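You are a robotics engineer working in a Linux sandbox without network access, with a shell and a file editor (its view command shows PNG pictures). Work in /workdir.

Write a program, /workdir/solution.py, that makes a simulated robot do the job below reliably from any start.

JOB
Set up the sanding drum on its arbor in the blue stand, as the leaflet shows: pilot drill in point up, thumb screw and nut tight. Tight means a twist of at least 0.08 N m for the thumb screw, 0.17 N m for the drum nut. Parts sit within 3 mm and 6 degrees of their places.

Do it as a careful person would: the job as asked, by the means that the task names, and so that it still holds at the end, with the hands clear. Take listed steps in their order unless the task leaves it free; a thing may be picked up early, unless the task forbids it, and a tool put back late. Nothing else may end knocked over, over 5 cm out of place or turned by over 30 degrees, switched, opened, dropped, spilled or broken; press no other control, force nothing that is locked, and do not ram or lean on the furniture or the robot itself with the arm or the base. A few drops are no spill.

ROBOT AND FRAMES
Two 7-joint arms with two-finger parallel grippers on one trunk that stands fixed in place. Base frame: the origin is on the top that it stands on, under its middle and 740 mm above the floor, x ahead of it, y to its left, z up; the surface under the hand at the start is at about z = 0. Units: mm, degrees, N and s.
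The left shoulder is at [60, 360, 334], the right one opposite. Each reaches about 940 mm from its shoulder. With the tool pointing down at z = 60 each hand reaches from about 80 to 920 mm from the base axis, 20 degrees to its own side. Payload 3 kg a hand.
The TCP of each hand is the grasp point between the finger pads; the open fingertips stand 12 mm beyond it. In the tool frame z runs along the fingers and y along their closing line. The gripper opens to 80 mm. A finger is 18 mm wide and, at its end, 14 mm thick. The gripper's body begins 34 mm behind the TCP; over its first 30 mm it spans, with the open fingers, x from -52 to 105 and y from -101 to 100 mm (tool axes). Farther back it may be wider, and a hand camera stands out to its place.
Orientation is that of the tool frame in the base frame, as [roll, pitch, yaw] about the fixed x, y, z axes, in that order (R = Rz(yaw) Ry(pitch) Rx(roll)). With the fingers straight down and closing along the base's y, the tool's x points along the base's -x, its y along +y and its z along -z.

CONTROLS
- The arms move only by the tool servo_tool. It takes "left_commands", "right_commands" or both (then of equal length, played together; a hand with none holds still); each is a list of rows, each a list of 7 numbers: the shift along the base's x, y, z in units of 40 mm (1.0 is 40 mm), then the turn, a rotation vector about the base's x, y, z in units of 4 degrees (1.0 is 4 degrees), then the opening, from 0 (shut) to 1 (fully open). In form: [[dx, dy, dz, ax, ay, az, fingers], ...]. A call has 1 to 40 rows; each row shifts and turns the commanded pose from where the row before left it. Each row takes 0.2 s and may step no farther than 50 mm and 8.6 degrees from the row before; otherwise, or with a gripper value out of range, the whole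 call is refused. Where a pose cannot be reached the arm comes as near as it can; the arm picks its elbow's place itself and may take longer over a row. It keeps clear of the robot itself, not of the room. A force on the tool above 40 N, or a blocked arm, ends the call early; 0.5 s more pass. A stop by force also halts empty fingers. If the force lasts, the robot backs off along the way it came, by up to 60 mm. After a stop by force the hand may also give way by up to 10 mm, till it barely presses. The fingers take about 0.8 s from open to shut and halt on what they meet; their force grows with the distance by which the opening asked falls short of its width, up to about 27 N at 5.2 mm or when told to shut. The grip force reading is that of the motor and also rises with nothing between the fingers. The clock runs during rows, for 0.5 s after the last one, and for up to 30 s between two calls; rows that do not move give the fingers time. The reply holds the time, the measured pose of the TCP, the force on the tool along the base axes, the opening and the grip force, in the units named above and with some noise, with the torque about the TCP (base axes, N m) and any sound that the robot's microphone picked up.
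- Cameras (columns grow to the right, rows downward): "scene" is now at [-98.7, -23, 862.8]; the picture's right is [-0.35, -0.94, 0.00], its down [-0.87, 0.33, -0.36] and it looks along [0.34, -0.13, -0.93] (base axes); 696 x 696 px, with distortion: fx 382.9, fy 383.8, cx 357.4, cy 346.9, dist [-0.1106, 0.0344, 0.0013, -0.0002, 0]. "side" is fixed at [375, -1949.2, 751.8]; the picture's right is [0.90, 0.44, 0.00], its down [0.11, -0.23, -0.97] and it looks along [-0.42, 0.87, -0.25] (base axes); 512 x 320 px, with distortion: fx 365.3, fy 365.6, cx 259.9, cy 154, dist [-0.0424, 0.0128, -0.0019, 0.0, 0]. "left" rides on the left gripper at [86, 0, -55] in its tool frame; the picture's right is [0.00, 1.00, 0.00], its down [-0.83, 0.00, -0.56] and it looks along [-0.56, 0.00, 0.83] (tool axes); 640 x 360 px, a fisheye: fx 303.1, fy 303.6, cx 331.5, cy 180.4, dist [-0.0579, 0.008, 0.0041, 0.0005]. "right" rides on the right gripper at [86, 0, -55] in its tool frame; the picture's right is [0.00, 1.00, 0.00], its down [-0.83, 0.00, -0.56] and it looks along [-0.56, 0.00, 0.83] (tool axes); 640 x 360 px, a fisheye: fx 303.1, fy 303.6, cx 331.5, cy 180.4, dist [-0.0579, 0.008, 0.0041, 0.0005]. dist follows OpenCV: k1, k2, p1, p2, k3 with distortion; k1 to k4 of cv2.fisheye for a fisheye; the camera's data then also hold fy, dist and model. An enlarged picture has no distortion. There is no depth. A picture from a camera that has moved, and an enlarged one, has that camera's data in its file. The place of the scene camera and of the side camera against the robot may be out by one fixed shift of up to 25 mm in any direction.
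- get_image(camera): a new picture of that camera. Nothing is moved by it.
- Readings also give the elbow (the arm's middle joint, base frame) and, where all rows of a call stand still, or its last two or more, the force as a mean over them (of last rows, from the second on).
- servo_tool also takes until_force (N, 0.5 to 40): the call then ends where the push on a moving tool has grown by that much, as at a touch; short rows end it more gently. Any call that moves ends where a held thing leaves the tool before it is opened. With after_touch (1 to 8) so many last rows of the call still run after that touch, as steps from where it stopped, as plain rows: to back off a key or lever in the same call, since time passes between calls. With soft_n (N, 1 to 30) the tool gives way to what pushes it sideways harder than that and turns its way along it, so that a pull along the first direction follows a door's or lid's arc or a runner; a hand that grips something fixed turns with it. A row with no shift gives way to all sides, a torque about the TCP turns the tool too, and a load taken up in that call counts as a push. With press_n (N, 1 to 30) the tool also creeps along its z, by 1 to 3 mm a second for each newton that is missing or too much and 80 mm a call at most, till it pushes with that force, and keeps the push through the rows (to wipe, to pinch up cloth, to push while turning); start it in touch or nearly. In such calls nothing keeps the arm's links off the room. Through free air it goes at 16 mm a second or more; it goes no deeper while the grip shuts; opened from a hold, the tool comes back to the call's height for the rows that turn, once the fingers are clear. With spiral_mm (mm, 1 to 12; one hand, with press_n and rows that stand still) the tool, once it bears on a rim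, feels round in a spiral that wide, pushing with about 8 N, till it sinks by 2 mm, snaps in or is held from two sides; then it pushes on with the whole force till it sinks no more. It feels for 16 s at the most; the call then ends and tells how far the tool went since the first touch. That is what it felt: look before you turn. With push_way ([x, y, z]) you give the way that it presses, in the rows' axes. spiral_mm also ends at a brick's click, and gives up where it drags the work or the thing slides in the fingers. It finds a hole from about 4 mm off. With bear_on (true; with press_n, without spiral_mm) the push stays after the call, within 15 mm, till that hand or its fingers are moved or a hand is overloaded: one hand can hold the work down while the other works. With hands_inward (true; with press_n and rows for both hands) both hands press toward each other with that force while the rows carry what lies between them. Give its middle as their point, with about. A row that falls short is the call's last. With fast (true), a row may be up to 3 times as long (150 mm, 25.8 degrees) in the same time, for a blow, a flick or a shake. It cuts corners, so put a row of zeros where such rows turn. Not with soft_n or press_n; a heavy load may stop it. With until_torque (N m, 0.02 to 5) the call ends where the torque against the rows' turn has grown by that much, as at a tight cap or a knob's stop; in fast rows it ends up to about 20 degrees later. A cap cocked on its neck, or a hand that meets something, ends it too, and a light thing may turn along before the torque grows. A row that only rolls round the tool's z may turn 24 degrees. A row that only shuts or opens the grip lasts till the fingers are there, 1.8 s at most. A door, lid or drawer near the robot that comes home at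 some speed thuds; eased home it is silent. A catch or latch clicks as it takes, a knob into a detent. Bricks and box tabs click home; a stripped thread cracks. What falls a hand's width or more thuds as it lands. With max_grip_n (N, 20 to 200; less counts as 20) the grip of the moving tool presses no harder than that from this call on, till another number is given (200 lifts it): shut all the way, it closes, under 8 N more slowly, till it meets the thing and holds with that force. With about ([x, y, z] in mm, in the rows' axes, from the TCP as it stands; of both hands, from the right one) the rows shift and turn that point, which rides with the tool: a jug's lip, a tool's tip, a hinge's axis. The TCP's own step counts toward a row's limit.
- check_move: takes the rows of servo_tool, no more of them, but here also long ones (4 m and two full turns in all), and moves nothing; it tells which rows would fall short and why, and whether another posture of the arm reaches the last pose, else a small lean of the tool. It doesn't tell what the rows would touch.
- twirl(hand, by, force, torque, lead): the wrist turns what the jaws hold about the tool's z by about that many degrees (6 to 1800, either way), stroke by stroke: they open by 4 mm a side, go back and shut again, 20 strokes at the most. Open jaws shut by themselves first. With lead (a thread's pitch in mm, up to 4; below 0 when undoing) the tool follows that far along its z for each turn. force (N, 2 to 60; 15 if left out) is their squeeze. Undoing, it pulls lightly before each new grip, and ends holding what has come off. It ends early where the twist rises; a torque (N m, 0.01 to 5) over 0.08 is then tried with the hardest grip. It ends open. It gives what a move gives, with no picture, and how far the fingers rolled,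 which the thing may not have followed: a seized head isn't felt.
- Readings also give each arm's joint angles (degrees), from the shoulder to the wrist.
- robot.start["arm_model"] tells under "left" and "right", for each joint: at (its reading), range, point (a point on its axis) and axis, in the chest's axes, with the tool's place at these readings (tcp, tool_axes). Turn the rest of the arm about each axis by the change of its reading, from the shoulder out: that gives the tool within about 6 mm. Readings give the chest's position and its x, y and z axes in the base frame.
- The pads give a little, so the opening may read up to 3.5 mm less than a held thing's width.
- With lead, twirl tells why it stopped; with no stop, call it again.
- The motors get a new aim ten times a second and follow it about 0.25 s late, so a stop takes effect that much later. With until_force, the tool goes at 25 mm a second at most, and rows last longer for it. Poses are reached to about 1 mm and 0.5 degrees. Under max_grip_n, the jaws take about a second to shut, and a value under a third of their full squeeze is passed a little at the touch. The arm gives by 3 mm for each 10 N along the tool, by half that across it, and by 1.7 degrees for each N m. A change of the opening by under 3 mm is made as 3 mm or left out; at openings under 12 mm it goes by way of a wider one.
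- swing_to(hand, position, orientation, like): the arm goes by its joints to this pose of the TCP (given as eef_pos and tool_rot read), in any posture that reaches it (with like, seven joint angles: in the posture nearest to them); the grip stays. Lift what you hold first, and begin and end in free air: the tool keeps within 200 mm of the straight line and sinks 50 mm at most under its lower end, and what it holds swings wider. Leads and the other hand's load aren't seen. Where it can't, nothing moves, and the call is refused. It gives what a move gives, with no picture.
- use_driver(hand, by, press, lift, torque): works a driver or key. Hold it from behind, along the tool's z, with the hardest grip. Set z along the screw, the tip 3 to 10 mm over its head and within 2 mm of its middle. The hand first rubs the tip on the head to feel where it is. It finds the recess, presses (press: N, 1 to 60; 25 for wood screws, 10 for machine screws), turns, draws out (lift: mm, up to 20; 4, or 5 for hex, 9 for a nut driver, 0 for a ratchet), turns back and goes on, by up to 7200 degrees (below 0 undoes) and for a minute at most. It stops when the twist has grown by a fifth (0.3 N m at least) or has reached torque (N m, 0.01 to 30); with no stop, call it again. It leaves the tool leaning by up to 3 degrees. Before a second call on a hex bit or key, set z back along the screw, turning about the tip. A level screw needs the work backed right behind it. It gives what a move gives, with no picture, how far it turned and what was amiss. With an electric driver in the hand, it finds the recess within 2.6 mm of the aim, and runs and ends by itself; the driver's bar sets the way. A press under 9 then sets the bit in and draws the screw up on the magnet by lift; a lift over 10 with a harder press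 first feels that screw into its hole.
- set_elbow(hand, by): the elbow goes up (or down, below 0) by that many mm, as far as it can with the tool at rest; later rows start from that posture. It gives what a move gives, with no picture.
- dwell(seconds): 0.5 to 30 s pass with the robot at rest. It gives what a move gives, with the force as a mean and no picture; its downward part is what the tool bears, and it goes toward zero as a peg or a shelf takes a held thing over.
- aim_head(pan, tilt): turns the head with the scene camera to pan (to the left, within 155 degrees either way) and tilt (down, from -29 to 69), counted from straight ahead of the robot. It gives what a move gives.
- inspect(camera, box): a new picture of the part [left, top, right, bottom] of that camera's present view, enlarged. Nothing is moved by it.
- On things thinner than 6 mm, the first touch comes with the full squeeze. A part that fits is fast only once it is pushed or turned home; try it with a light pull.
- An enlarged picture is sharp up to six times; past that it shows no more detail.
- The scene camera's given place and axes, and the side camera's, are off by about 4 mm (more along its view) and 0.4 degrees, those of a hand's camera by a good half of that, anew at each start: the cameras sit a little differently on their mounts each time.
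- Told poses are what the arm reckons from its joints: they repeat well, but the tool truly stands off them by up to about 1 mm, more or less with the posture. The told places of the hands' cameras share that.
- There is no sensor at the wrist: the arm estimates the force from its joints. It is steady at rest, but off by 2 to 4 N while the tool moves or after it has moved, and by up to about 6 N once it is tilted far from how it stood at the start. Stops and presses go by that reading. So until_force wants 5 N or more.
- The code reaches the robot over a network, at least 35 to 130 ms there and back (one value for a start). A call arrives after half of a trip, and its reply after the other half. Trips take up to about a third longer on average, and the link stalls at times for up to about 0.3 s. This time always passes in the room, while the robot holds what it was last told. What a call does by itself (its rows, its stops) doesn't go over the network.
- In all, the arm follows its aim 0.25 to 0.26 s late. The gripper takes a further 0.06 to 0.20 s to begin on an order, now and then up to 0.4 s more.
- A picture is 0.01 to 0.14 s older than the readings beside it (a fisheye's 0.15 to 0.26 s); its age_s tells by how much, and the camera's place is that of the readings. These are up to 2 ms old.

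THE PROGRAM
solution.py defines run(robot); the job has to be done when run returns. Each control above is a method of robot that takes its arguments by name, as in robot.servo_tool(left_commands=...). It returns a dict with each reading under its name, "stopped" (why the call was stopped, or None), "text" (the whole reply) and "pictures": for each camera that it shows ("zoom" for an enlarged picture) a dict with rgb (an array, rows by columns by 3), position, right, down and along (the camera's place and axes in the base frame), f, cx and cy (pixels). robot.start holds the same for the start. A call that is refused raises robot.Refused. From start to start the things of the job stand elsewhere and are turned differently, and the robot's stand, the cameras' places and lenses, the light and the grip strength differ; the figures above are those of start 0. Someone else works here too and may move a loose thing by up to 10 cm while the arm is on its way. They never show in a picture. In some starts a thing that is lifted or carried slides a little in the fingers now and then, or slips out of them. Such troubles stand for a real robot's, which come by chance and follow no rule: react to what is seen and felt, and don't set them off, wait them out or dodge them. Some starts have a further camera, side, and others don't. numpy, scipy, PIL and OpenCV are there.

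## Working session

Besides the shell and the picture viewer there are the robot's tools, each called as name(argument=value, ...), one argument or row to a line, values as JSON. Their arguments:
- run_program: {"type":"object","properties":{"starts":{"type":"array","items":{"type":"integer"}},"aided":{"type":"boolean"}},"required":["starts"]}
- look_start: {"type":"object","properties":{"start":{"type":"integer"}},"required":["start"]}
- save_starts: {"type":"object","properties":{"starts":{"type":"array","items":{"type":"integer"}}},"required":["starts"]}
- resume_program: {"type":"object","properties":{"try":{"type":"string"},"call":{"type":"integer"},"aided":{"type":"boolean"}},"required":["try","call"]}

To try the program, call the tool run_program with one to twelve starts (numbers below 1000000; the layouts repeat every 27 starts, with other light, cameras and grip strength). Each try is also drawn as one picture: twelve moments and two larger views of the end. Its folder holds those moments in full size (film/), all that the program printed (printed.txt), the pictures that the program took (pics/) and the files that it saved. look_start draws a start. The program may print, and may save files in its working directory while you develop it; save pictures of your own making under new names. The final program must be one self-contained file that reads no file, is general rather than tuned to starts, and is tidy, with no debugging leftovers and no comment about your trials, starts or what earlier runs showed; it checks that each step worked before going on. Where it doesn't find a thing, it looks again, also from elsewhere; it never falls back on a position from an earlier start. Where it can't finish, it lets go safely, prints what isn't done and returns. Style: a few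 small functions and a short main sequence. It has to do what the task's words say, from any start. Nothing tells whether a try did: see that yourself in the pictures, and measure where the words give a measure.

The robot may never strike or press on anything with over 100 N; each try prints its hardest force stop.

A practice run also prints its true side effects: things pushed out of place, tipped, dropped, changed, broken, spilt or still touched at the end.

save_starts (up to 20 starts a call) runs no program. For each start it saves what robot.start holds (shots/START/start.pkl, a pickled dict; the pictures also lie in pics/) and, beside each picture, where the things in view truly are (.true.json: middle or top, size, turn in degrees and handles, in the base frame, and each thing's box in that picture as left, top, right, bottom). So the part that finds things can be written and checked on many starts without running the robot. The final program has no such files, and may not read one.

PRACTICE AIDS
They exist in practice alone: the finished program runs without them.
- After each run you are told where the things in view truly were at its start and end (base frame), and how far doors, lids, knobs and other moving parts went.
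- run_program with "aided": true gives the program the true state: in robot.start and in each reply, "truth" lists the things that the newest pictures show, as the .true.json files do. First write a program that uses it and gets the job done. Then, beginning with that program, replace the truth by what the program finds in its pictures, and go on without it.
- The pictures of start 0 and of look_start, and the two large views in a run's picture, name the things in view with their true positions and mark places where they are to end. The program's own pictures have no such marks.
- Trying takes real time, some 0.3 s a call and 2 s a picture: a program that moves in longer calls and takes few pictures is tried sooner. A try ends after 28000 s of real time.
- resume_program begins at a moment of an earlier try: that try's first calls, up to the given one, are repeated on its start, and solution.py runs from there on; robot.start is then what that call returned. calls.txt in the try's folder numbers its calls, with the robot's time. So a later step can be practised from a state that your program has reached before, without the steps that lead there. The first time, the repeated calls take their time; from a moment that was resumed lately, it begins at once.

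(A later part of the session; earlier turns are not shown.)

```bash
cd /workdir && cat src/a_base.py src/b_shapes.py
```

```text
"""Set up the sanding drum on its arbor in the blue stand. Lengths in mm, angles in degrees, base frame."""
import warnings
from contextlib import suppress
from copy import copy
from dataclasses import dataclass, field
from itertools import cycle, product

import cv2
import numpy as np
from scipy.ndimage import gaussian_filter1d, maximum_filter, minimum_filter
from scipy.spatial import cKDTree
from scipy.spatial.transform import Rotation

warnings.filterwarnings("ignore", "Gimbal lock")

X, Y, Z = np.eye(3)
SHOULDER = np.array([60.0, -360.0, 0.0])
UPPER_ARM, FOREARM, FULL_OPENING = 326.6, 392.8, 80.0


class Failed(Exception):
    """A step did not work."""


def log(*a): pass


# ---------------------------------------------------------------- geometry

def norm(v):
    return np.linalg.norm(v, axis=-1)


def unit(v):
    return v / norm(v)[..., None]


def wrap(angle, period=360):
    return (angle + period / 2) % period - period / 2


def turn(axis, angle):
    return Rotation.from_rotvec(np.asarray(axis) * angle, degrees=True).as_matrix()


def rotvec(matrix):
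    return Rotation.from_matrix(matrix).as_rotvec(degrees=True)


def down(yaw, lean=0):
    """Fingers down, camera behind them as seen along yaw; lean swings the fingers toward the camera's side."""
    return turn(Z, yaw) @ np.diag([-1.0, 1, -1]) @ turn(Y, lean)


def bearing(v):
    return np.degrees(np.arctan2(v[1], v[0]))


def angle_between(a, b):
    return np.degrees(np.arccos(np.clip(unit(a) @ unit(b), -1, 1)))


def at_height(p, z):
    return np.array([p[0], p[1], z], float)


def grid(xs, ys, z=0):
    return np.array([*product(xs, ys, [z])], float)


# ---------------------------------------------------------------- the working hand and its camera

class View:
    """An enlarged picture with its pinhole camera."""

    def __init__(self, picture, tool, mount):
        self.tool, self.f, self.middle = tool, picture["f"], np.array([picture["cx"], picture["cy"]])
        self.told_origin = np.array(picture["position"], float)
        self.told_axes = Rotation.from_matrix(np.array([picture[k] for k in ("right", "down", "along")]).T).as_matrix()
        self.rgb, self.fields = np.asarray(picture["rgb"], np.uint8), {}
        self.correct(mount)
        log('view', self)

    def correct(self, mount):
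        """mount: the shift and the turn of the camera on its mount, in the tool's axes."""
        self.origin = self.told_origin + self.tool @ mount[:3]
        self.axes = turn(self.tool @ mount[3:], 1) @ self.told_axes

    def edges(self, blur, power):
        if power not in self.fields:
            self.fields[power] = edge_field(self.rgb, power)
        return cv2.GaussianBlur(self.fields[power], (0, 0), max(blur, 0.3))

    def pixels(self, points):
        p = (points - self.origin) @ self.axes
        return self.middle + self.f * p[..., :2] / np.maximum(p[..., 2:], 1)

    def shows(self, points, margin=2):
        uv = self.pixels(points)
        return ((uv > margin) & (uv < np.array(self.rgb.shape[1::-1]) - 1 - margin)).all(-1)


class Hand:
    """The right hand: p, R and width are its latest readings, held is what it holds, in the tool's frame."""

    def __init__(self, robot):
        self.robot, self.opening, self.mount = robot, FULL_OPENING, np.zeros(6)
        self.held = self.seen = None
        self.note(robot.dwell(seconds=0.5))
        self.lens = robot.get_image(camera="right")["pictures"]["right"]
        self.eye = (np.array(self.lens["position"]) - self.p) @ self.R
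        self.eye_axes = self.R.T @ np.array([self.lens[k] for k in ("right", "down", "along")]).T

    def note(self, reply):
        self.p, self.R = pose_in(reply, "right")
        self.width, self.torque, self.joints = reply["right_grip_width"], np.array(reply["right_ft_torque"]), reply["right_joint angles"]
        log('reply', reply)
        return reply["stopped"]

    def play(self, steps, rest=2, start=None, **options):
        """Runs through poses and openings, and stands for so many rows; tells why it was stopped, if it was."""
        rows, pose = [], start or (self.p, self.R)
        for step in (*steps, *[None] * rest):
            if np.isscalar(step):
                self.opening = min(step, FULL_OPENING)
            before, pose = pose, step if isinstance(step, tuple) else pose
            rows += rows_through([before, pose], self.opening)
        for first in range(0, len(rows), 40):
            stopped = self.note(self.robot.servo_tool(right_commands=rows[first:first + 40], **options))
            if stopped:
                log('stopped', stopped[:75], self.p)
                return stopped

    def move(self, p, R=None, step=40, **options):
        return self.play(line((self.p, self.R), (p, self.R if R is None else R), step), **options)

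    def is_at(self, p, R, slack):
        return norm(self.p - p) < slack and norm(rotvec(R @ self.R.T)) < slack

    def settle(self, p, R):
        """Makes up for the joints' friction with a few small corrections."""
        for _ in range(4):
            if not self.is_at(p, R, 0.3):
                self.move(p, R, step=15)
        if not self.is_at(p, R, 1.5):
            raise Failed("the arm does not reach its aim")

    def feel_to(self, p, R=None, force=8):
        """Goes slowly straight to p, or till it touches something; tells how far short it ended."""
        way = unit(p - self.p + 1e-6)
        near = p - way * min(8, norm(p - self.p))
        R = self.R if R is None else R
        self.play(line((self.p, self.R), (near, R), 4) + line((near, R), (p, R), 2), until_force=force)
        return (p - self.p) @ way

    def grip(self, opening, force=200):
        self.play([opening], max_grip_n=force)

    def enlarge(self, middle, corners):
        """An enlarged picture of a box, whose corners are given in focal lengths from its middle pixel."""
        size = np.tile(self.lens["rgb"].shape[1::-1], 2)
        box = np.clip(np.tile(middle, 2) + self.lens["f"] * np.array(corners), 0, size)
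        picture = self.robot.inspect(camera="right", box=[int(x) for x in box])["pictures"]["zoom"]
        return View(picture, self.R, self.mount)

    def look(self, point, radius):
        """An enlarged picture of what lies within the radius of the point."""
        p, lens = ((point - self.p) @ self.R - self.eye) @ self.eye_axes, self.lens
        matrix = np.array([[lens["f"], 0, lens["cx"]], [0, lens["fy"], lens["cy"]], [0, 0, 1]])
        middle = cv2.fisheye.distortPoints((p[:2] / p[2]).reshape(1, 1, 2), matrix, np.array(lens["dist"], float))[0, 0]
        half = np.clip(radius / norm(p), 0.17, 0.5)
        middle = np.clip(middle, half * lens["f"], np.array(lens["rgb"].shape[1::-1]) - half * lens["f"])
        return self.enlarge(middle, [-half, -half, half, half])


def pose_in(reply, side):
    return np.array(reply[side + "_eef_pos"], float), Rotation.from_euler("xyz", reply[side + "_tool_rot"], degrees=True).as_matrix()


def line(start, end, step=40, angle=8):
    """Poses along the straight way from one pose to another."""
    (p0, R0), (p1, R1) = start, end
    w = rotvec(R1 @ R0.T)
    n = int(max(norm(p1 - p0) / step, norm(w) / angle)) + 1
    return [(p0 + (p1 - p0) * k / n, turn(w, k / n) @ R0) for k in range(1, n + 1)]


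def through(corners, step=40):
    return [pose for start, end in zip(corners, corners[1:]) for pose in line(start, end, step, min(step / 4, 8))]


def rows_through(poses, opening):
    return [np.r_[(p1 - p0) / 40, rotvec(R1 @ R0.T) / 4, opening / FULL_OPENING].tolist() for (p0, R0), (p1, R1) in zip(poses, poses[1:])]


def swing(robot, side, p, R, like):
    angles = Rotation.from_matrix(R).as_euler("xyz", degrees=True)
    return robot.swing_to(hand=side, position=p.tolist(), orientation=angles.tolist(), like=[float(x) for x in like])


def posture(p, R):
    """For a pose of the tool, with the elbow upright: the wrist's place, the forearm's direction and the joint angles.

    Where both forearm and fingers are steep the arm swivels its elbow, and the wrist hangs as if the forearm were less steep."""
    flange, fingers = p - 207 * R[:, 2] - at_height(SHOULDER, 334), R[:, 2]
    slope, steepest = unit(flange - 270 * Z), np.interp(-fingers[2], (0.2, 0.6), (125, 55))
    for _ in range(3):
        back = unit(fingers * (slope @ fingers) - slope)
        wrist = flange + 88 * back
        outward, span = unit(wrist * [1, 1, 0]), norm(wrist)
        cosines = (span ** 2 + np.array([-1, 1]) * (FOREARM ** 2 - UPPER_ARM ** 2)) / (2 * span) / [UPPER_ARM, FOREARM]
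        rise, fall = np.degrees(np.arccos(np.clip(cosines, -1, 1)) + np.array([1, -1]) * np.arcsin(wrist[2] / span)) + [14.6, 12.1]
        forearm, slope = (outward * np.cos(angle) - Z * np.sin(angle) for angle in np.radians([fall, min(fall, steepest)]))
    roll = bearing([fingers @ unit(slope * slope[2] - Z), fingers @ [-outward[1], outward[0], 0]])
    joints = [bearing(wrist), 90 - rise, 0, rise + fall, roll, angle_between(slope, fingers), wrap(45 - bearing(back @ R)) - 45]
    return wrist + at_height(SHOULDER, 334), forearm, joints


def strain(joints):
    """Nought where the arm is at ease, more toward the limits of its joints, and infinite beyond them."""
    *_, elbow, roll, bend, spin = joints
    excess = max((elbow - 164) / 6.5, (70 - elbow) / 22, (abs(roll) - 110) / 30, (20 - bend) / 12, (abs(spin + 45) - 115) / 30, 0)
    return 3 * excess if excess < 1 else np.inf
# ---------------------------------------------------------------- shapes, and fitting them to pictures

class Shape:
    """A turned part: the corners (radius, height) of its outside and of its bore; radii named in flats are hexagons.

    stem is the radius of a lower end that shows only when the part has fallen over."""

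    def __init__(self, name, outside, bore=(), flats=(), stem=0):
        self.name, self.outside, self.bore, self.flats = name, np.array(outside, float), np.reshape(bore, (-1, 2)), flats
        self.whole = Shape(name, [(stem, 0), (stem, outside[0][1]), *outside], bore) if stem else self
        self.radius, self.height = self.outside.max(0)
        self.size = max(self.radius, np.ptp(self.outside[:, 1]) / 2)

    def rim(self, radius, z):
        count = 6 * max(3, int(radius / 2))
        angle = (np.arange(count) + 0.5) * 2 * np.pi / count + np.pi / 6
        normal = np.round(angle * 3 / np.pi) * np.pi / 3 if radius in self.flats else angle
        reach = radius / np.cos(angle - normal)
        return np.c_[reach * np.cos(angle), reach * np.sin(angle), 0 * angle + z, -np.sin(normal), np.cos(normal), 0 * angle]

    def contains(self, points):
        r, z = norm(points[..., :2]), points[..., 2]
        across = r * np.cos(wrap(np.arctan2(points[..., 1], points[..., 0]), np.pi / 3))
        inside = (z > self.outside[0, 1]) & (z < self.height)
        for corners, sign in ((self.outside, 1), (self.bore, -1)):
            if len(corners):
                wall = np.interp(z, corners[:, 1], corners[:, 0], left=-1)
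                inside &= sign * (wall - (across if corners[-1, 0] in self.flats else r)) > 0.03
        return inside

    def outline(self, eye):
        """Points and directions of the edges that an eye sees, all in the shape's own frame."""
        edges = [self.rim(*corner) for corner in (*self.outside, *self.bore)]
        for (radius, bottom), (next_radius, top) in zip(self.outside, self.outside[1:]):
            if radius == next_radius and norm(eye[:2]) > 2 * radius:
                angles = np.arctan2(eye[1], eye[0]) + np.array([-1, 1]) * np.arccos(radius / norm(eye[:2]))
                if radius in self.flats:
                    angles, radius = np.radians(range(30, 360, 60)), radius / np.cos(np.pi / 6)
                heights = np.arange(bottom + 1, top, 2 * norm(eye) / norm(eye[:2]))
                edges += [[[radius * np.cos(angle), radius * np.sin(angle), z, 0, 0, 1]] for angle, z in product(angles, heights)]
        edges = np.concatenate(edges)
        rays = edges[:, None, :3] + unit(eye - edges[:, None, :3]) * np.geomspace(0.4, 90, 26)[:, None]
        seen = ~self.contains(rays).any(1)
        return edges[seen, :3], edges[seen, 3:]


STAND = Shape("stand", [(16.8, 14), (16.8, 84.6), (16.4, 85)], [(5.7, 50), (5.7, 83.8), (6.9, 85)], flats=(5.7, 6.9))
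BOLTS = grid((-37, 37), (-27, 27), 13)
STAND_FOOT = np.concatenate([grid(np.linspace(-50, 50, 17), np.linspace(-40, 40, 13), 6.5), STAND.rim(21, 10)[::2, :3],
                             *(bolt + STAND.rim(7, 0)[::2, :3] for bolt in BOLTS)])
ARBOR = Shape("sanding arbor", [(13, 30), (13, 55), (16.5, 55), (16.5, 58.3), (8, 58.5), (8, 108.4), (6.5, 110)],
              [(3.3, 34), (3.3, 108.4), (4.8, 110)], stem=5.9)
SPINDLE = Shape("spindle", [(8, 100), (8, 108.4), (6.5, 110)], [(3.3, 100), (3.3, 108.4), (4.8, 110)])
SIDE_HOLE = Shape("side hole", [(5.2, 13), (5.2, 13.6)], [(3.2, 13.4)])
DRILL = Shape("pilot drill", [(2.9, 0), (2.9, 106.5)])
DRILL_END = Shape("pilot drill", [(2.9, 77), (2.9, 106.5)])
SCREW = Shape("thumb screw", [(8.85, 14.1), (8.85, 23.3), (8.3, 24)], stem=3)
WIDE_WASHER = Shape("wide washer", [(23.4, 0.6), (23.4, 2.4), (22.8, 3)], [(8.3, 0.6), (8.3, 2.4), (8.9, 3)])
RING = Shape("rubber ring", [(18.8, 1.5), (18.8, 10.5), (17.3, 12)], [(8.25, 1.5), (8.25, 10.5), (9.75, 12)])
SLEEVE = Shape("sanding sleeve", [(21.5, 0), (21.5, 36)], [(19.3, 0), (19.3, 36)])
BRASS_WASHER = Shape("brass washer", [(17, 0.6), (17, 2.4), (16.4, 3)], [(8.3, 0.6), (8.3, 2.4), (8.9, 3)])
DRUM = Shape("drum, with room to spare", [(30, 30), (30, 104), (15, 104), (15, 116), (10, 116), (10, 150)])
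FINGERTIPS = Shape("fingertips", [(12, 0), (12, 1)])
NUT = Shape("drum nut", [(11.9, 0), (11.9, 11)], [(8.15, 0), (8.15, 11)], flats=(11.9,))
IN_BLOCK, BLOCK_TOP, DRILL_IN_BLOCK = (DRILL, SCREW), 34, 4


@dataclass(eq=False)
class Thing:
    """A shape with the middle of its bottom at p and its axes R; match tells how well its outline was seen."""
    shape: Shape
    p: np.ndarray
    R: np.ndarray = field(default_factory=lambda: np.eye(3))
    match: float = 0.0

    def at(self, height):
        return self.p + height * self.R[:, 2]

    def spun(self, angle):
        return Thing(self.shape, self.p, self.R @ turn(Z, angle), self.match)

    def moved(self, p, R=np.eye(3)):
        """The same thing as seen from outside the frame (p, R) that it is given in."""
        return Thing(self.shape, p + R @ self.p, R @ self.R, self.match)

    def within(self, p, R):
        """The same thing as seen in the frame (p, R)."""
        return self.moved(-p @ R, R.T)

    def skin(self):
        """Points all over its side."""
        radii, heights = self.body.outside.T
        levels = np.linspace(heights[0], heights[-1], int(np.ptp(heights) / 6) + 2)
        rims = [self.shape.rim(np.interp(z, heights, radii), z)[:, :3] for z in (*levels, heights[radii.argmax()] + 0.01)]
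        return self.p + np.concatenate(rims + [STAND_FOOT] * (self.shape is STAND)) @ self.R.T

    @property
    def tilt(self):
        return angle_between(self.R[:, 2], Z)

    @property
    def middle(self):
        return self.at(self.shape.height - np.ptp(self.shape.outside[:, 1]) / 2)

    @property
    def fallen(self):
        return self.tilt > 50 and self.p[2] < 70

    @property
    def up(self):
        """The way in which it is lifted from its place."""
        return Z if self.fallen else self.R[:, 2]

    @property
    def body(self):
        return self.shape.whole if self.fallen else self.shape

    @property
    def lowest(self):
        return self.p[2] + (self.shape.whole.outside @ [-norm(self.R[:2, 2]), self.R[2, 2]]).min()


def lying(shape, place, yaw, tilt, match=0.0):
    """The shape at rest with that tilt, its middle over the place and its top toward yaw."""
    thing = Thing(shape, np.zeros(3), turn(Z, yaw) @ turn(Y, tilt), match)
    return thing.moved(place - at_height(thing.middle, thing.lowest))


def edge_field(rgb, power):
    """Each pixel's edge direction as a doubled angle; power 1 makes all clear edges count alike."""
    lab = cv2.GaussianBlur(cv2.cvtColor(rgb.astype(np.float32) / 255, cv2.COLOR_RGB2Lab), (0, 0), 1.1) * np.float32([1, 1.5, 1.5])
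    gx, gy = cv2.Sobel(lab, -1, 1, 0) / 8, cv2.Sobel(lab, -1, 0, 1) / 8
    energy = (gx * gx + gy * gy).sum(-1)
    floor = np.float32(max(6 * np.median(energy), 0.15))
    return np.dstack([(gx * gx - gy * gy).sum(-1), 2 * (gx * gy).sum(-1)]) / ((energy + floor) ** np.float32(power))[..., None]


def agreement(thing, view, blur, power):
    """A function that rates shifts and turns of a thing by how well its outline then lies on the view's edges."""
    top = thing.at(thing.shape.height)
    edges = view.edges(blur * view.f / max((top - view.origin) @ view.axes[:, 2], 30), power)
    points, along = thing.body.outline((view.origin - thing.p) @ thing.R)
    points, along = (points - thing.shape.height * Z) @ thing.R.T, along @ thing.R.T
    seen = view.shows(top + points)
    pairs = np.concatenate([points[seen], points[seen] + 0.1 * along[seen]])

    def rate(changes):
        if not seen.any():
            return np.zeros(len(changes))
        turns = Rotation.from_rotvec(changes[:, 3:], degrees=True).as_matrix()
        uv, ahead = np.split(view.pixels(top + changes[:, None, :3] + pairs @ turns.transpose(0, 2, 1)), 2, 1)
        du, dv = np.moveaxis(ahead - uv, -1, 0)
        cos, sin = np.moveaxis(cv2.remap(edges, uv.astype(np.float32), None, cv2.INTER_LINEAR), -1, 0)
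        return ((cos * (dv * dv - du * du) - 2 * sin * du * dv) / (du * du + dv * dv + 1e-12)).sum(1)
    return rate, seen.sum()


def fit(thing, views, spread, axes=np.eye(3)):
    """The pose nearby at which the outline agrees best with the views; spread is the doubt along and about the axes."""
    random, height = np.random.default_rng(0), thing.shape.height
    scale = np.kron(np.eye(2), axes) * spread
    mean, cov, seen = np.zeros(6), np.eye(6), thing
    for stage, blur in enumerate((1.2, 0.5, 0.2)):
        rates, origin = [agreement(seen, view, blur, 0.75 if stage else 1)[0] for view in views], mean
        for count in (200 if stage else 600, 200, 200, 200):
            tries = np.clip(random.multivariate_normal(mean, cov, count), -4, 4)
            rating = sum((rate((tries - origin) @ scale.T) for rate in rates), np.zeros(count))
            best = tries[np.argsort(0.007 * rating.max() * norm(tries * np.sign(spread)) ** 2 - rating)[:20]]
            mean, cov = best.mean(0), 1.3 * np.cov(best.T) + 0.08 * cov
        shift, angles = np.split(scale @ mean, 2)
        R = turn(angles, 1) @ thing.R
        seen = Thing(thing.shape, thing.at(height) + shift - height * R[:, 2], R)
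        cov = 3 * cov + 0.002 * np.eye(6)
    seen.match = match(seen, views)
    return seen


def best_shift(thing, views, shifts, blur):
    """The thing at whichever of the shifts its outline fits best."""
    rated = [agreement(thing, view, blur, 1) for view in views]
    rating = sum((rate(np.pad(shifts, [(0, 0), (0, 3)])) for rate, _ in rated), np.zeros(len(shifts)))
    rating /= max(sum(count for _, count in rated), 20)
    return Thing(thing.shape, thing.p + shifts[rating.argmax()], thing.R, rating.max())


def refit_fallen(thing, views):
    """Fits a thing that has fallen over; a long one may be higher at either end, and a short one lie any way."""
    shape, place, yaw = thing.shape, at_height(thing.middle, BLOCK_TOP * (thing.lowest > 22)), bearing(thing.R[:, 2])
    if shape.size > 30:
        reach, poses = 6, product([yaw], range(72, 109, 6))
    elif shape is SCREW:
        reach, poses = 18, [(0, 180), *product(range(0, 360, 15), (65, 90, 110))]
    else:
        reach, poses = 18, product(range(0, 180, 15), [90])
    shifts = np.mgrid[-reach:reach + 1:1.5, -reach:reach + 1:1.5, 0:9:2].reshape(3, -1).T
    tries = [best_shift(one, views, shifts, 0.8) for one in (thing, *[lying(shape, place, *pose) for pose in poses])]
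    tilt = min(150 / shape.height, 5)
    tries = [fit(one, views, [1, 1, 2, tilt, tilt, 0], one.R) for one in sorted(tries, key=lambda one: -one.match)[:4]]
    return max(tries, key=lambda one: one.match)


def refit_standing(thing, views):
    """Fits a thing that stands; washers may lie aslant, and the nut any way round."""
    tilt, spin, tries = 1 if thing.shape.height > 15 else 6, 0, [thing]
    if thing.shape is NUT:
        spin, tries = 8, [thing.spun(angle) for angle in (0, 20, 40)]
    elif thing.shape.height < 15 and match(thing, views, 0.6) < 0.7:
        tries += [Thing(thing.shape, at_height(thing.p, 8), turn(axis, 20)) for axis in (X, Y, -X, -Y)]
    return max((fit(one, views, [2, 2, 3 * (thing.shape not in IN_BLOCK), tilt, tilt, spin]) for one in tries), key=lambda one: one.match)


def refit(thing, views):
    """Fits a thing that is known to a few millimetres; an outline that does almost as well shifted or turned counts little."""
    seen = (refit_fallen if thing.fallen else refit_standing)(thing, views)
    shifted = best_shift(seen, views, np.array([3 * turn(Z, angle)[0] for angle in range(0, 360, 30)]), 0.2)
    limits = [] if seen.shape is DRILL else [0.17 + 4 * (seen.match - shifted.match)]
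    if seen.shape is NUT and not thing.fallen:
        limits.append(5 * (seen.match - match(seen.spun(30), views)))
    return Thing(seen.shape, seen.p, seen.R, min([seen.match, *limits]))


def match(thing, views, blur=0.2):
    rated = [agreement(thing, view, blur, 1) for view in views]
    return sum(rate(np.zeros((1, 6)))[0] for rate, _ in rated) / max(sum(count for _, count in rated), 20)


def camera_mount(views, stands):
    """The camera's error on its mount and the stand's place that explain where each view shows the stand."""
    rows = [np.diag([0.3, 0.3, 0.3, 3, 3, 3, 0, 0, 0])]
    values = [np.zeros(9)]
    for view, stand in zip(views, stands):
        top = stand.at(STAND.height)
        sight = unit(top - view.origin)
        weight = (np.eye(3) - 0.99 * np.outer(sight, sight)) / 0.15
        swing = np.radians(np.cross(view.tool.T, top - view.origin).T)
        rows.append(weight @ np.c_[-view.tool, -swing, np.diag([1, 1, 0])])
        values.append(weight @ (top - STAND.height * Z))
    solution = np.linalg.lstsq(np.concatenate(rows), np.concatenate(values), rcond=None)[0]
    return solution[:6], solution[6:]
```

```bash
cd /workdir && cat src/c_survey.py src/d_bench.py
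```

```text
# ---------------------------------------------------------------- finding things on the bench

BENCH = np.stack(np.meshgrid(np.arange(-60.0, 800), np.arange(-800.0, 400), indexing="ij"), -1)

# For each shape: the circles (radius, height) that show from above, a circle on its face, and that face's least and
# greatest brightness, redness and yellowness against the bench.
STEEL, DARK = ([-0.6, -0.2, -0.25], [1, -0.02, -0.02]), ([-1.2, -0.2, -0.28], [-0.05, -0.02, -0.04])
BRASS = [-0.5, -0.15, 0.1], [1, 0.25, 0.9]
LOOKS = {STAND: ([(16.8, 85), (6, 85)], (12, 85), ([-0.6, -0.6, -0.6], [0.5, -0.17, -0.2])),
         ARBOR: ([(16.5, 58), (7.8, 109), (3.8, 109)], (13, 58), DARK),
         DRILL: ([], (2, 106), BRASS),
         SCREW: ([(8.8, 24)], (7.5, 24), BRASS),
         WIDE_WASHER: ([(23.2, 3), (8.6, 3)], (16, 3), STEEL),
         RING: ([(18.8, 10), (18.8, 3), (8.3, 10)], (14, 12), DARK),
         SLEEVE: ([(21.5, 36), (19.3, 36)], (20.4, 36), ([-1, 0.05, -0.15], [0.2, 0.7, 0.12])),
         BRASS_WASHER: ([(16.8, 3), (8.6, 3)], (12.7, 3), BRASS),
         NUT: ([(12.4, 10), (8.2, 10)], (10, 11), STEEL)}

# For each shape: the heights at which it may stand, and the tilts and heights at which it may lie after a fall.
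FLOORS = {STAND: (0,), ARBOR: (0, 8), SCREW: (22,), WIDE_WASHER: (0, 6, 12), RING: (0, 8), SLEEVE: (0, 8), BRASS_WASHER: (0, 6, 12),
          NUT: (0, 8)}
RESTS = {ARBOR: [(82, 0)], DRILL: [(90, 1), (72, 0)], SCREW: [*product((80, 180), (0, BLOCK_TOP))], RING: [(90, 0)], SLEEVE: [(90, 0)],
         NUT: [(90, 0)]}


def colours(rgb):
    """Log brightness, redness and yellowness."""
    r, g, b = np.moveaxis(np.log(rgb.astype(np.float32) + 4), -1, 0)
    return np.stack([(r + g + b) / 3, r - g, g - b], -1)


def sample(picture, pixels):
    return cv2.remap(picture, pixels.astype(np.float32), None, cv2.INTER_LINEAR, borderMode=cv2.BORDER_REPLICATE)


def colour_miss(colour, low, high):
    return norm((colour - np.clip(colour, low, high)) * [0.3, 1, 1])


def face(thing):
    """Points where a thing shows its colour from above."""
    shape, (radius, top) = thing.shape, LOOKS[thing.shape][1]
    circles = [(0.6 * radius, z) for z in np.linspace(shape.outside[0, 1] + 2, top - 2, 12)] if 50 < thing.tilt < 130 else [(radius, top)]
    return thing.p + np.concatenate([shape.rim(*circle)[:, :3] for circle in circles]) @ thing.R.T


def stencil_mean(layer, points, weights=1):
    """For each cell of the bench: the layer's weighted mean over the points, counted from that cell."""
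    reach = int(abs(points[:, :2]).max()) + 4
    stencil = np.zeros((2 * reach + 1,) * 2, np.float32)
    np.add.at(stencil, tuple(reach + points[:, :2].round().astype(int).T), weights / len(points))
    return cv2.filter2D(layer, -1, cv2.GaussianBlur(stencil, (0, 0), 0.8))


def peaks(score, least):
    cells = np.argwhere((score == maximum_filter(score, 17)) & (score > least))
    return map(tuple, cells[np.argsort(-score[tuple(cells.T)])[:200]])


def point_on_top(drill, views):
    """A lying drill with its ends the right way round: the flutes make the half toward the point uneven."""
    points, halves = drill.p + np.mgrid[-1:2:2, -1:2:2, 8:100].reshape(3, 4, -1).transpose(1, 2, 0) @ drill.R.T, np.zeros(2)
    for view in views:
        brightness = sample(colours(view.rgb)[..., 0], view.pixels(points))
        steps = abs(brightness[:, 4:] - brightness[:, :-4])
        halves += steps[:, :32].mean(), steps[:, -32:].mean()
    log('halves', halves)
    return drill if halves[1] > halves[0] else Thing(DRILL, drill.at(DRILL.height), drill.R @ turn(X, 180), drill.match)


def rod_contrast(places, heights, view):
    """How much an upright rod of the drill's thickness at each place stands out from what is on both sides of it."""
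    across = unit(np.cross(np.pad(places - view.origin[:2], [(0, 0), (0, 1)]), Z))[:, None]
    axes = np.pad(places, [(0, 0), (0, 1)])[:, None] + np.outer(heights, Z)
    picture = colours(cv2.blur(view.rgb, (3, 3))) * np.float32([0.3, 1, 1])
    left, *middle, right = (sample(picture, view.pixels(axes + offset * across)) for offset in (-4.5, -1.3, 1.3, 4.5))
    agreed = ((middle[0] - left) * (middle[1] - right)).sum(-1)
    return np.sqrt(np.maximum(agreed, 0)).clip(0, 0.3).mean(1)


def drill_near(point, views):
    """The upright rod that shows best within a hand's width of the point."""
    places = point[:2] + np.mgrid[-70:71:1.0, -70:71:1.0].reshape(2, -1).T
    contrast = np.prod([rod_contrast(places, range(40, 105, 4), view) for view in views], 0)
    log('rod', np.sqrt(contrast.max()), np.sqrt(contrast[norm(places - places[contrast.argmax()]) > 10].max()))
    drill = refit(Thing(DRILL, at_height(places[contrast.argmax()], DRILL_IN_BLOCK)), views)
    return Thing(DRILL, drill.p, drill.R, 2.4 * np.sqrt(contrast.max()))


def laid_flat(views, z):
    """For each view: the part of the bench's grid that it covers at height z, its picture there, and where it holds."""
    plane = np.dstack([BENCH, np.full(BENCH.shape[:2], z)])
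    for view in views:
        cells = 20 * np.argwhere(view.shows(plane[::20, ::20]))
        if len(cells):
            part = tuple(slice(max(low - 20, 0), high + 20) for low, high in zip(cells.min(0), cells.max(0)))
            yield part, sample(view.rgb, view.pixels(plane[part])), view.shows(plane[part])


def mosaic(views, z, measure, depth):
    total = np.zeros((*BENCH.shape[:2], depth + 1), np.float32)
    for part, rgb, seen in laid_flat(views, z):
        total[part] += np.dstack([measure(rgb), seen]) * seen[..., None]
    return total[..., :-1] / np.maximum(total[..., -1:], 1)


def opened(mask, size):
    return maximum_filter(minimum_filter(mask, size), size)


def columns(cells, height):
    """Points that fill upright columns from their tops down."""
    tops = np.c_[cells, height + np.zeros(len(cells))]
    return np.concatenate([tops[tops[:, 2] >= drop] - drop * Z for drop in range(0, 500, 25)])


def leaflets(wood):
    """Points in the leaflets: sloping boards 420 wide, each with wood before its foot and beside its ends, but none on it."""
    board, turns = grid(range(-3, 194, 12), range(-210, 211, 14)), [turn(Z, yaw).T for yaw in range(-14, 15, 2)]
    across, ends = range(-208, 209, 2), [*range(-230, -211, 2), *range(212, 231, 2)]
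    patches = (grid(range(-20, 0, 2), across), 0.7), (grid(range(1, 50, 2), ends), 0.3), (grid(range(1, 50, 2), across), -1)
    scores = np.array([sum(weight * stencil_mean(wood, patch @ R) for patch, weight in patches) for R in turns]) * (BENCH[..., 0] > 350)
    while scores.max() > 0.72:
        best, *cell = np.unravel_index(scores.argmax(), scores.shape)
        log('leaflet', BENCH[*cell], 2 * best - 14, scores.max())
        yield columns(BENCH[tuple(cell)] + (board @ turns[best])[:, :2], np.minimum(2 * board[:, 0] + 10, 270))
        scores[..., max(cell[1] - 400, 0):cell[1] + 400] = 0


class Survey:
    """Pictures of the bench from above, and the search for things in them."""

    def __init__(self, views):
        self.views, self.layers = views, {}
        self.wood = np.median(mosaic(views, 0, colours, 3)[180:460, 400:900], (0, 1))

    def edges(self, z):
        if z not in self.layers:
            self.layers[z] = cv2.split(mosaic(self.views, z, lambda rgb: edge_field(rgb, 1), 2))
        return self.layers[z]

    def circles(self, radius, z):
        """How well a level circle at this height fits round each cell."""
        v, u = np.mgrid[-30:31, -30:31]
        band, angle = np.exp(-0.5 * ((np.hypot(u, v) - radius) / 0.8) ** 2), 2 * np.arctan2(v, u)
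        return sum(cv2.filter2D(layer, -1, band * wave(angle) / band.sum()) for layer, wave in zip(self.edges(z), (np.cos, np.sin)))

    def outlines(self, thing, z):
        """How well the outline of a thing at the origin, as seen from straight above, fits round each cell."""
        points, along = thing.body.outline((900 * Z - thing.p) @ thing.R)
        points, along = thing.p + points @ thing.R.T, along @ thing.R.T
        angle = 2 * np.arctan2(along[:, 0], along[:, 1])
        return -sum(stencil_mean(layer, points, wave(angle)) for layer, wave in zip(self.edges(z), (np.cos, np.sin)))

    def off_colour(self, thing):
        """How far the thing's face is from its shape's colour, in the view where it is nearest."""
        points, misses = face(thing), [9]
        for view in self.views:
            if view.shows(points).mean() > 0.7:
                u, v = view.pixels(points[view.shows(points)]).round().astype(int).T
                misses.append(np.percentile(colour_miss(colours(view.rgb[v, u]) - self.wood, *LOOKS[thing.shape][2]), 60))
        return min(misses)

    def showing(self, thing):
        return [view for view in self.views if view.shows(thing.at(thing.shape.height), 15)]

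    def rated(self, guesses):
        """The first few guesses that have about the right colour, each fitted and rated; more for washers, which may lie aslant."""
        guesses = enumerate(thing for thing in guesses if self.off_colour(thing) < 0.2)
        found = [refit(thing, self.showing(thing)) for rank, thing in guesses if rank < (16 if thing.shape.height < 5 else 6)]
        for thing in found:
            thing.match -= 2 * self.off_colour(thing)
        return found

    def search(self, shape):
        """The places where the shape seems to stand, the best first."""
        scores = np.array([np.mean([self.circles(r, floor + z) for r, z in LOOKS[shape][0]], 0) for floor in FLOORS[shape]])
        floors = np.array(FLOORS[shape])[scores.argmax(0)]
        return [Thing(shape, at_height(BENCH[cell], floors[cell])) for cell in peaks(scores.max(0), 0.15)]

    def fallen(self, shape, first):
        """The places where the shape seems to lie on its side, the best first; what the first survey showed too hardly counts."""
        found = []
        for tilt, floor in RESTS.get(shape, ()):
            z = round(lying(shape, floor * Z, 0, tilt).middle[2])
            now, then = (mosaic(survey.views, z, colours, 3) - survey.wood for survey in (self, first))
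            new = colour_miss(now, minimum_filter(then, (11, 11, 1)), maximum_filter(then, (11, 11, 1))) > 0.025
            new &= then[..., 0] > -first.wood[0]
            coloured = np.float32((colour_miss(now, *LOOKS[shape][2]) < 0.04) * (0.1 + 0.9 * new))
            best, yaws = np.zeros((2, *coloured.shape))
            for yaw in np.arange(0, 360, 160 / shape.size):
                thing = lying(shape, floor * Z, yaw, tilt)
                score = self.outlines(thing, z) * stencil_mean(coloured, face(thing))
                yaws[score > best], best = yaw, np.maximum(best, score)
            found += [lying(shape, at_height(BENCH[cell], floor), yaws[cell], tilt, best[cell]) for cell in peaks(best, 0.1)]
        return sorted(found, key=lambda thing: -thing.match)

    def obstacles(self):
        """Points on whatever lies on the wood, and points in the leaflets and in the wall behind the bench."""
        wood, x = np.zeros(BENCH.shape[:2], bool), BENCH[..., 0]
        for part, rgb, seen in laid_flat(self.views, 0):
            wood[part] |= seen & (norm((colours(cv2.blur(rgb, (3, 3))) - self.wood)[..., 1:]) < 0.075)
        low = opened(~wood, 5)
        wood = opened(~low, 21)
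        wall = BENCH[(x > x[opened(wood, 61)].max()) & (BENCH % 15 == 0).all(-1)]
        return columns(BENCH[low & (BENCH % 4 == 0).all(-1)], 12), np.concatenate([columns(wall, 475), *leaflets(np.float32(wood))])
# ---------------------------------------------------------------- the bench, and getting about over it

PARTS = [ARBOR, DRILL, SCREW, WIDE_WASHER, RING, RING, RING, SLEEVE, BRASS_WASHER, NUT]
ROBOT = np.concatenate([Thing(Shape("right arm", [(88, 0), (88, 400)]), SHOULDER - 12 * X).skin()[::5],
                        Thing(Shape("left arm", [(88, 0), (88, 200), (140, 250), (140, 650)]), SHOULDER * [0.8, -1, 1]).skin()[::5],
                        Thing(Shape("post", [(55, 0), (55, 500)]), np.zeros(3)).skin()[::5]])


def hand_boxes(opening):
    """The least and greatest x, |y| and z of a finger's tip and root, the gripper's body, the camera and the wrist."""
    y = opening / 2
    return np.array([[[-9, y, -10], [9, y + 14, 12]], [[-11, y, -35], [11, y + 25, -10]], [[-22, 0, -155], [22, 101, -35]],
                     [[-52, 0, -110], [112, 18, -42]], [[-50, 0, -270], [50, 50, -103]]])


def gaps(points, p, R, boxes):
    """How far each of the hand's boxes is from the nearest of the points."""
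    local = (points[norm(points - (p - 110 * R[:, 2])) < 210] - p) @ R
    local[:, 1] = abs(local[:, 1])
    low, high = boxes.transpose(1, 0, 2)[:, :, None]
    return norm(np.maximum(np.maximum(low - local, local - high), 0)).min(1, initial=99)


def arm_gap(points, p, R, wrist, forearm):
    """How far the wrist and the forearm are from the bench, and from the nearest of the points that are not on their own arm."""
    side = unit(np.cross(p - wrist, R[:, 2]))
    balls = wrist + np.array([65 * side, -65 * side, 0 * side, -90 * forearm, -180 * forearm])
    near = points[(points[:, :2].max(1) > 150) & (norm(points - wrist) < 270)]
    return min(norm(near[:, None] - balls).min(initial=999), balls[:, 2].min()) - 58


def headroom(p, R, boxes):
    """How far those of the hand's boxes are above the bench."""
    return p[2] + ((boxes[..., ::2] * R[2, ::2]).min(1).sum(1) - boxes[:, 1, 1] * abs(R[2, 1])).min()


def risk(poses, points, opening, passing=False):
    """Nought for poses that are easy to reach and well clear of the points, infinite for impossible ones.

    At work the fingers may come close to things; in passing they have to keep well away, and have nothing between them."""
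    boxes, worst = hand_boxes(opening), 0
    boxes[:2, 0, 1] *= not passing
    for p, R in poses:
        wrist, forearm, joints = posture(p, R)
        if strain(joints) == np.inf or passing and headroom(p, R, boxes) < 40:
            return np.inf
        room = min(*gaps(points, p, R, boxes) + np.array([8, 8, 0, 0, 0]) * (not passing), headroom(p, R, boxes[2:]) + 5,
                   arm_gap(points, p, R, wrist, forearm))
        if room < 8.5:
            return np.inf
        worst = max(worst, strain(joints) + max(25 - room, 0) / 3)
    return worst


def safer_way(start, end, points, opening, step=40):
    """The corners of the safer of the way round the upper corner and the straight one, and its risk."""
    corner = (at_height(start[0], end[0][2]), start[1]) if end[0][2] > start[0][2] else (at_height(end[0], start[0][2]), end[1])
    ways = [start, corner, end], [start, end]
    risks = [risk(through(way, step), points, opening) for way in ways]
    best = int(risks[1] + 0.5 < risks[0])
    return ways[best], risks[best]


def levelled(thing, height, tilt):
    """The thing set flat on the bench, if it was seen within that height and tilt of being so."""
    if thing.fallen and abs(thing.lowest) < height and abs(thing.tilt - 90) < tilt:
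        return lying(thing.shape, at_height(thing.middle, 0), bearing(thing.R[:, 2]), 90, thing.match)
    if abs(thing.p[2]) < height and thing.tilt < tilt:
        return Thing(thing.shape, at_height(thing.p, 0), turn(Z, bearing(thing.R[:, 0])), thing.match)
    return thing


class Bench:
    """Knows where the stand, the parts and the obstacles are, and takes the hand safely among them.

    A part is loose, then placed (let go at its goal, but not checked yet), and then mounted."""

    def __init__(self, hand):
        self.hand, self.loose, self.placed, self.mounted, self.decoys, self.tried = hand, [], None, [], [], []
        self.stand, self.low, self.block, self.fixed = None, np.zeros((0, 3)), np.zeros((0, 3)), ROBOT
        self.lanes, self.first_survey, self.homes, self.hole_seen = cycle([(360, -625), (320, -675), (390, -585)]), None, {}, False

    def imagine(self, without):
        """The bench as it would be without some things."""
        other = copy(self)
        other.loose, other.mounted = ([thing for thing in things if thing not in without] for things in (self.loose, self.mounted))
        other.stand, other.placed = (None if thing in without else thing for thing in (self.stand, self.placed))
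        return other

    def assembly(self):
        return [thing for thing in (self.stand, *self.mounted, self.placed) if thing]

    def obstacles(self, without=()):
        things = self.assembly() + self.loose
        return np.concatenate([self.fixed, self.block] + [thing.skin() for thing in things if thing not in without])

    def go(self, p, R):
        """Takes the hand to a pose: directly where that is wide open, else high over everything."""
        hand, points = self.hand, self.obstacles()
        way, width = [(hand.p, hand.R), (p, R)], max(hand.width, hand.opening)
        if headroom(p, R, hand_boxes(width)[2:]) < 5:
            raise Failed("the hand would touch the bench")
        if hand.held or abs(hand.joints[2]) > 100 or risk(through(way, 13), points, width, passing=True) > 3.7:
            self.follow(through(safer_way(way[0], self.overhead(*way[0]), points, hand.width, 13)[0]), rest=0)
            self.cross(*self.overhead(p, R))
            way = safer_way((hand.p, hand.R), (p, R), points, hand.width, 13)[0]
        self.follow(through(way))
        log('short', hand.p - p, rotvec(R @ hand.R.T), posture(p, R)[2]) if not hand.is_at(p, R, 4) else 0
        if not hand.is_at(p, R, 15):
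            raise Failed("the arm does not reach its aim")

    def cross(self, p, R):
        """Swings the arm into an easy posture at a pose overhead; where it finds no way, it goes by stages."""
        hand = self.hand
        for stages in ([], [], [0.5], [0, 0.33, 0.67, 1]):
            rolls = [posture(*pose)[2][6] for pose in ((hand.p, hand.R), (p, R))]
            spots = [self.overhead(hand.p + share * (p - hand.p), down(0))[0] + 50 * Z for share in stages]
            poses = [(spot, down(bearing(spot - SHOULDER) - np.interp(share, (0, 1), rolls))) for spot, share in zip(spots, stages)]
            try:
                for pose in (*poses, (p, R)):
                    if stopped := hand.note(swing(hand.robot, "right", *pose, posture(*pose)[2])):
                        raise Failed(stopped)
                return
            except hand.robot.Refused:
                log('REFUSED', stages, hand.p, p, posture(p, R)[2])
                with suppress(hand.robot.Refused):
                    hand.note(hand.robot.set_elbow(hand="right", by=200))
        raise Failed("the arm finds no way to its aim")

    def overhead(self, p, R):
        """A pose high over the bench, near the given one, that is easy to reach."""
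        outward = np.array([max(p[0], 220), p[1], 0]) - SHOULDER
        height = 295 + (max(self.hand.held.p[2] - 15, 0) if self.hand.held else 0)
        spots = [at_height(SHOULDER + unit(outward) * (np.clip(norm(outward), 300, 440) + more), height) for more in range(0, 121, 40)]
        return min(spots, key=lambda spot: max(strain(posture(spot, R)[2]), 0.5)), R

    def follow(self, poses, **options):
        if stopped := self.hand.play(poses, **options):
            raise Failed(stopped)

    def view(self, point, radius, others=(), apart=42, slope=58, side=None):
        """A picture of the point from about that slope, and from that side or one well apart from those of the other views."""
        hand, choices, points = self.hand, [], self.obstacles()
        around = points[norm((points - point)[:, :2]) > max(25, radius - 15)] - point
        around = around[norm(around) < 150]
        leans = *range(-15, 50, 15), *[90] * (side is not None)
        for yaw, lean, offset in product(range(-90, 270, 20), leans, ((0, 0, 95), (0, 0, 150), (0, 0, 220), (-70, 0, 55))):
            R, distance = down(yaw, lean), norm(offset - hand.eye)
            p = point - R @ offset
            sight = unit(p + R @ hand.eye - point)
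            nearest = min([apart] + [angle_between(sight, view.origin - point) for view in others])
            hidden = ((around @ sight > 10) & (norm(np.cross(around, sight)) < 12)).any()
            wish = (apart - nearest) / 4 + abs(90 - angle_between(sight, Z) - slope) / 6 + max(distance / 40, radius / 4 - distance / 12)
            wish += 0 if side is None else angle_between(sight * [1, 1, 0], side) / 4
            choices.append((wish + 10 * hidden + norm(rotvec(R @ hand.R.T)) / 90, p, R))
        best, width = (np.inf,), max(hand.width, hand.opening)
        for cost, p, R in sorted(choices, key=lambda choice: choice[0]):
            cost += 3 * risk([(p, R)], points, width, passing=True) if cost < best[0] else 0
            cost += safer_way((p, R), self.overhead(p, R), points, width)[1] if cost < best[0] else 0
            best = min(best, (cost, p, R), key=lambda choice: choice[0])
        if best[0] == np.inf:
            raise Failed("there is no room to look")
        self.go(*best[1:])
        return hand.look(point, radius)

    def views(self, point, radius, slope=58):
        first = self.view(point, radius, slope=slope)
        return [first, self.view(point, radius, [first], slope=slope)]

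    def survey(self):
        """Looks the whole bench over, and notes the obstacles and the parts that are not mounted yet."""
        hand, views, (x, first) = self.hand, [], next(self.lanes)
        for y in range(first, first + 801, 160):
            self.go(np.array([x, y, 375.0]), down(90, 10))
            middle = hand.lens["cx"], hand.lens["cy"]
            views += [hand.enlarge(middle, box) for box in ([-0.73, -0.55, 0.035, 0.215], [-0.035, -0.55, 0.73, 0.215])]
        if not self.stand:
            self.find_stand(Survey(views))
            for view in views:
                view.correct(hand.mount)
        survey = Survey(views)
        self.low, tall = survey.obstacles()
        self.fixed = np.concatenate([ROBOT, tall])
        self.find_parts(survey)
        self.first_survey = self.first_survey or Survey(views)

    def find_stand(self, survey):
        """Finds the stand, and learns from six views of it how the camera sits on its mount."""
        for stand in sorted(survey.rated(survey.search(STAND)), key=lambda thing: -thing.match)[:2]:
            top, views = at_height(stand.p, STAND.height), []
            lean = np.interp(norm(at_height(top, 0) - SHOULDER), (190, 250), (35, 20))
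            for roll, distance in ((-100, 70), (-100, 150), (0, 150), (0, 70), (100, 70), (100, 150)):
                R = down(bearing(top - SHOULDER), lean) @ turn(Z, roll)
                self.go(top - distance * R[:, 2], R)
                views.append(self.hand.look(top, 26))
            stand = max((fit(Thing(STAND, at_height(top, 0), turn(Z, yaw)), views[:1], [3, 3, 3, 0, 0, 8]) for yaw in (-110, -90, -70)),
                        key=lambda thing: thing.match)
            stands = [fit(Thing(STAND, at_height(top, 0), stand.R), [view], [3, 3, 3, 0, 0, 2]) for view in views]
            log('stands', [round(one.match, 2) for one in stands], bearing(stand.R[:, 0]))
            if np.median([one.match for one in stands]) > 0.3:
                self.hand.mount, place = camera_mount(views, stands)
                self.stand = Thing(STAND, place, turn(Z, np.median([wrap(bearing(one.R[:, 0]) + 90, 60) for one in stands]) - 90))
                log('stand', self.stand, self.hand.mount)
                return
        raise Failed("the stand was not found")

    def find_parts(self, survey):
        found = [refit(thing, survey.showing(thing)) for thing in self.loose if thing.shape is not DRILL]
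        self.loose = []
        for shape in filter(self.lacks, FLOORS):
            found += survey.rated(filter(self.is_likely, survey.search(shape)))
        self.adopt(found)
        for screw in self.all(SCREW) * self.lacks(DRILL):
            self.find_drill(screw)
        for shape in filter(self.lacks, RESTS if self.first_survey else ()):
            guesses = list(filter(self.is_likely, survey.fallen(shape, self.first_survey)))
            self.adopt(survey.rated(thing for thing in guesses if thing.match > 0.6 * guesses[0].match))

    def is_likely(self, thing):
        """Whether a part could be there: near its place in the block, or round the stand; a fallen one on the bench or the block."""
        to_fixed, to_block, to_bolt = (norm((points[points[:, 2] < 40] - thing.middle)[:, :2]).min(initial=99)
                                       for points in (self.fixed, self.block, self.stand.p + BOLTS @ self.stand.R.T))
        if thing.fallen and thing.shape in RESTS:
            fits = thing.lowest < 22 or to_block < 5
        else:
            fits = thing.p[2] > -6 and norm(thing.p - self.homes.get(thing.shape, thing.p)) < 110
        return fits and to_fixed > 10 and (to_bolt > 6 or thing.shape is not NUT) and (abs(thing.middle - self.stand.p) < 430).all()

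    def adopt(self, found):
        """Takes the best of the things found for the parts that are lacking."""
        for thing in sorted(filter(self.is_likely, found), key=lambda thing: -thing.match):
            rivals = [other for other in self.loose if other.shape is not BRASS_WASHER or thing.shape is not RING] + [self.stand]
            rivals = rivals * (not thing.fallen) + [one for one in self.decoys if (one.shape, one.fallen) == (thing.shape, thing.fallen)]
            vacant = all(norm((thing.middle - other.middle)[:2]) > 12 for other in rivals)
            least = 0.3 if thing.fallen else 0.68 if thing.shape is SCREW and self.homes else 0.45
            if vacant and thing.match > least and self.lacks(thing.shape):
                self.loose.append(levelled(thing, 3.5, 7))
                for height in range(0, int(thing.shape.height) if thing.fallen else 1, 4):
                    self.low = self.low[norm((self.low - thing.at(height))[:, :2]) > thing.shape.radius + 5]
                log('found', thing)

    def find_drill(self, screw):
        """The drill stands in the same block as the thumb screw, and hardly shows from above."""
        around, wary = np.mgrid[-75:76:10, -75:76:10].reshape(2, -1).T, self.imagine(without=())
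        wary.block = columns(screw.p[:2] + around[norm(around) < 75], 112)
        self.adopt([drill_near(screw.p, wary.views(at_height(screw.p, 65), 90, slope=50))])
        for drill in self.all(DRILL):
            along = turn(Z, bearing(drill.p - screw.p))[:2, :2]
            self.block = columns(drill.p[:2] + np.mgrid[-70:71:5, -20:21:5].reshape(2, -1).T @ along.T, BLOCK_TOP)
            self.homes = self.homes or {DRILL: drill.p, SCREW: screw.p}

    def lacks(self, shape):
        return len(self.all(shape)) < PARTS[len(self.mounted):].count(shape)

    def all(self, shape):
        return [thing for thing in self.loose if thing.shape is shape]
```

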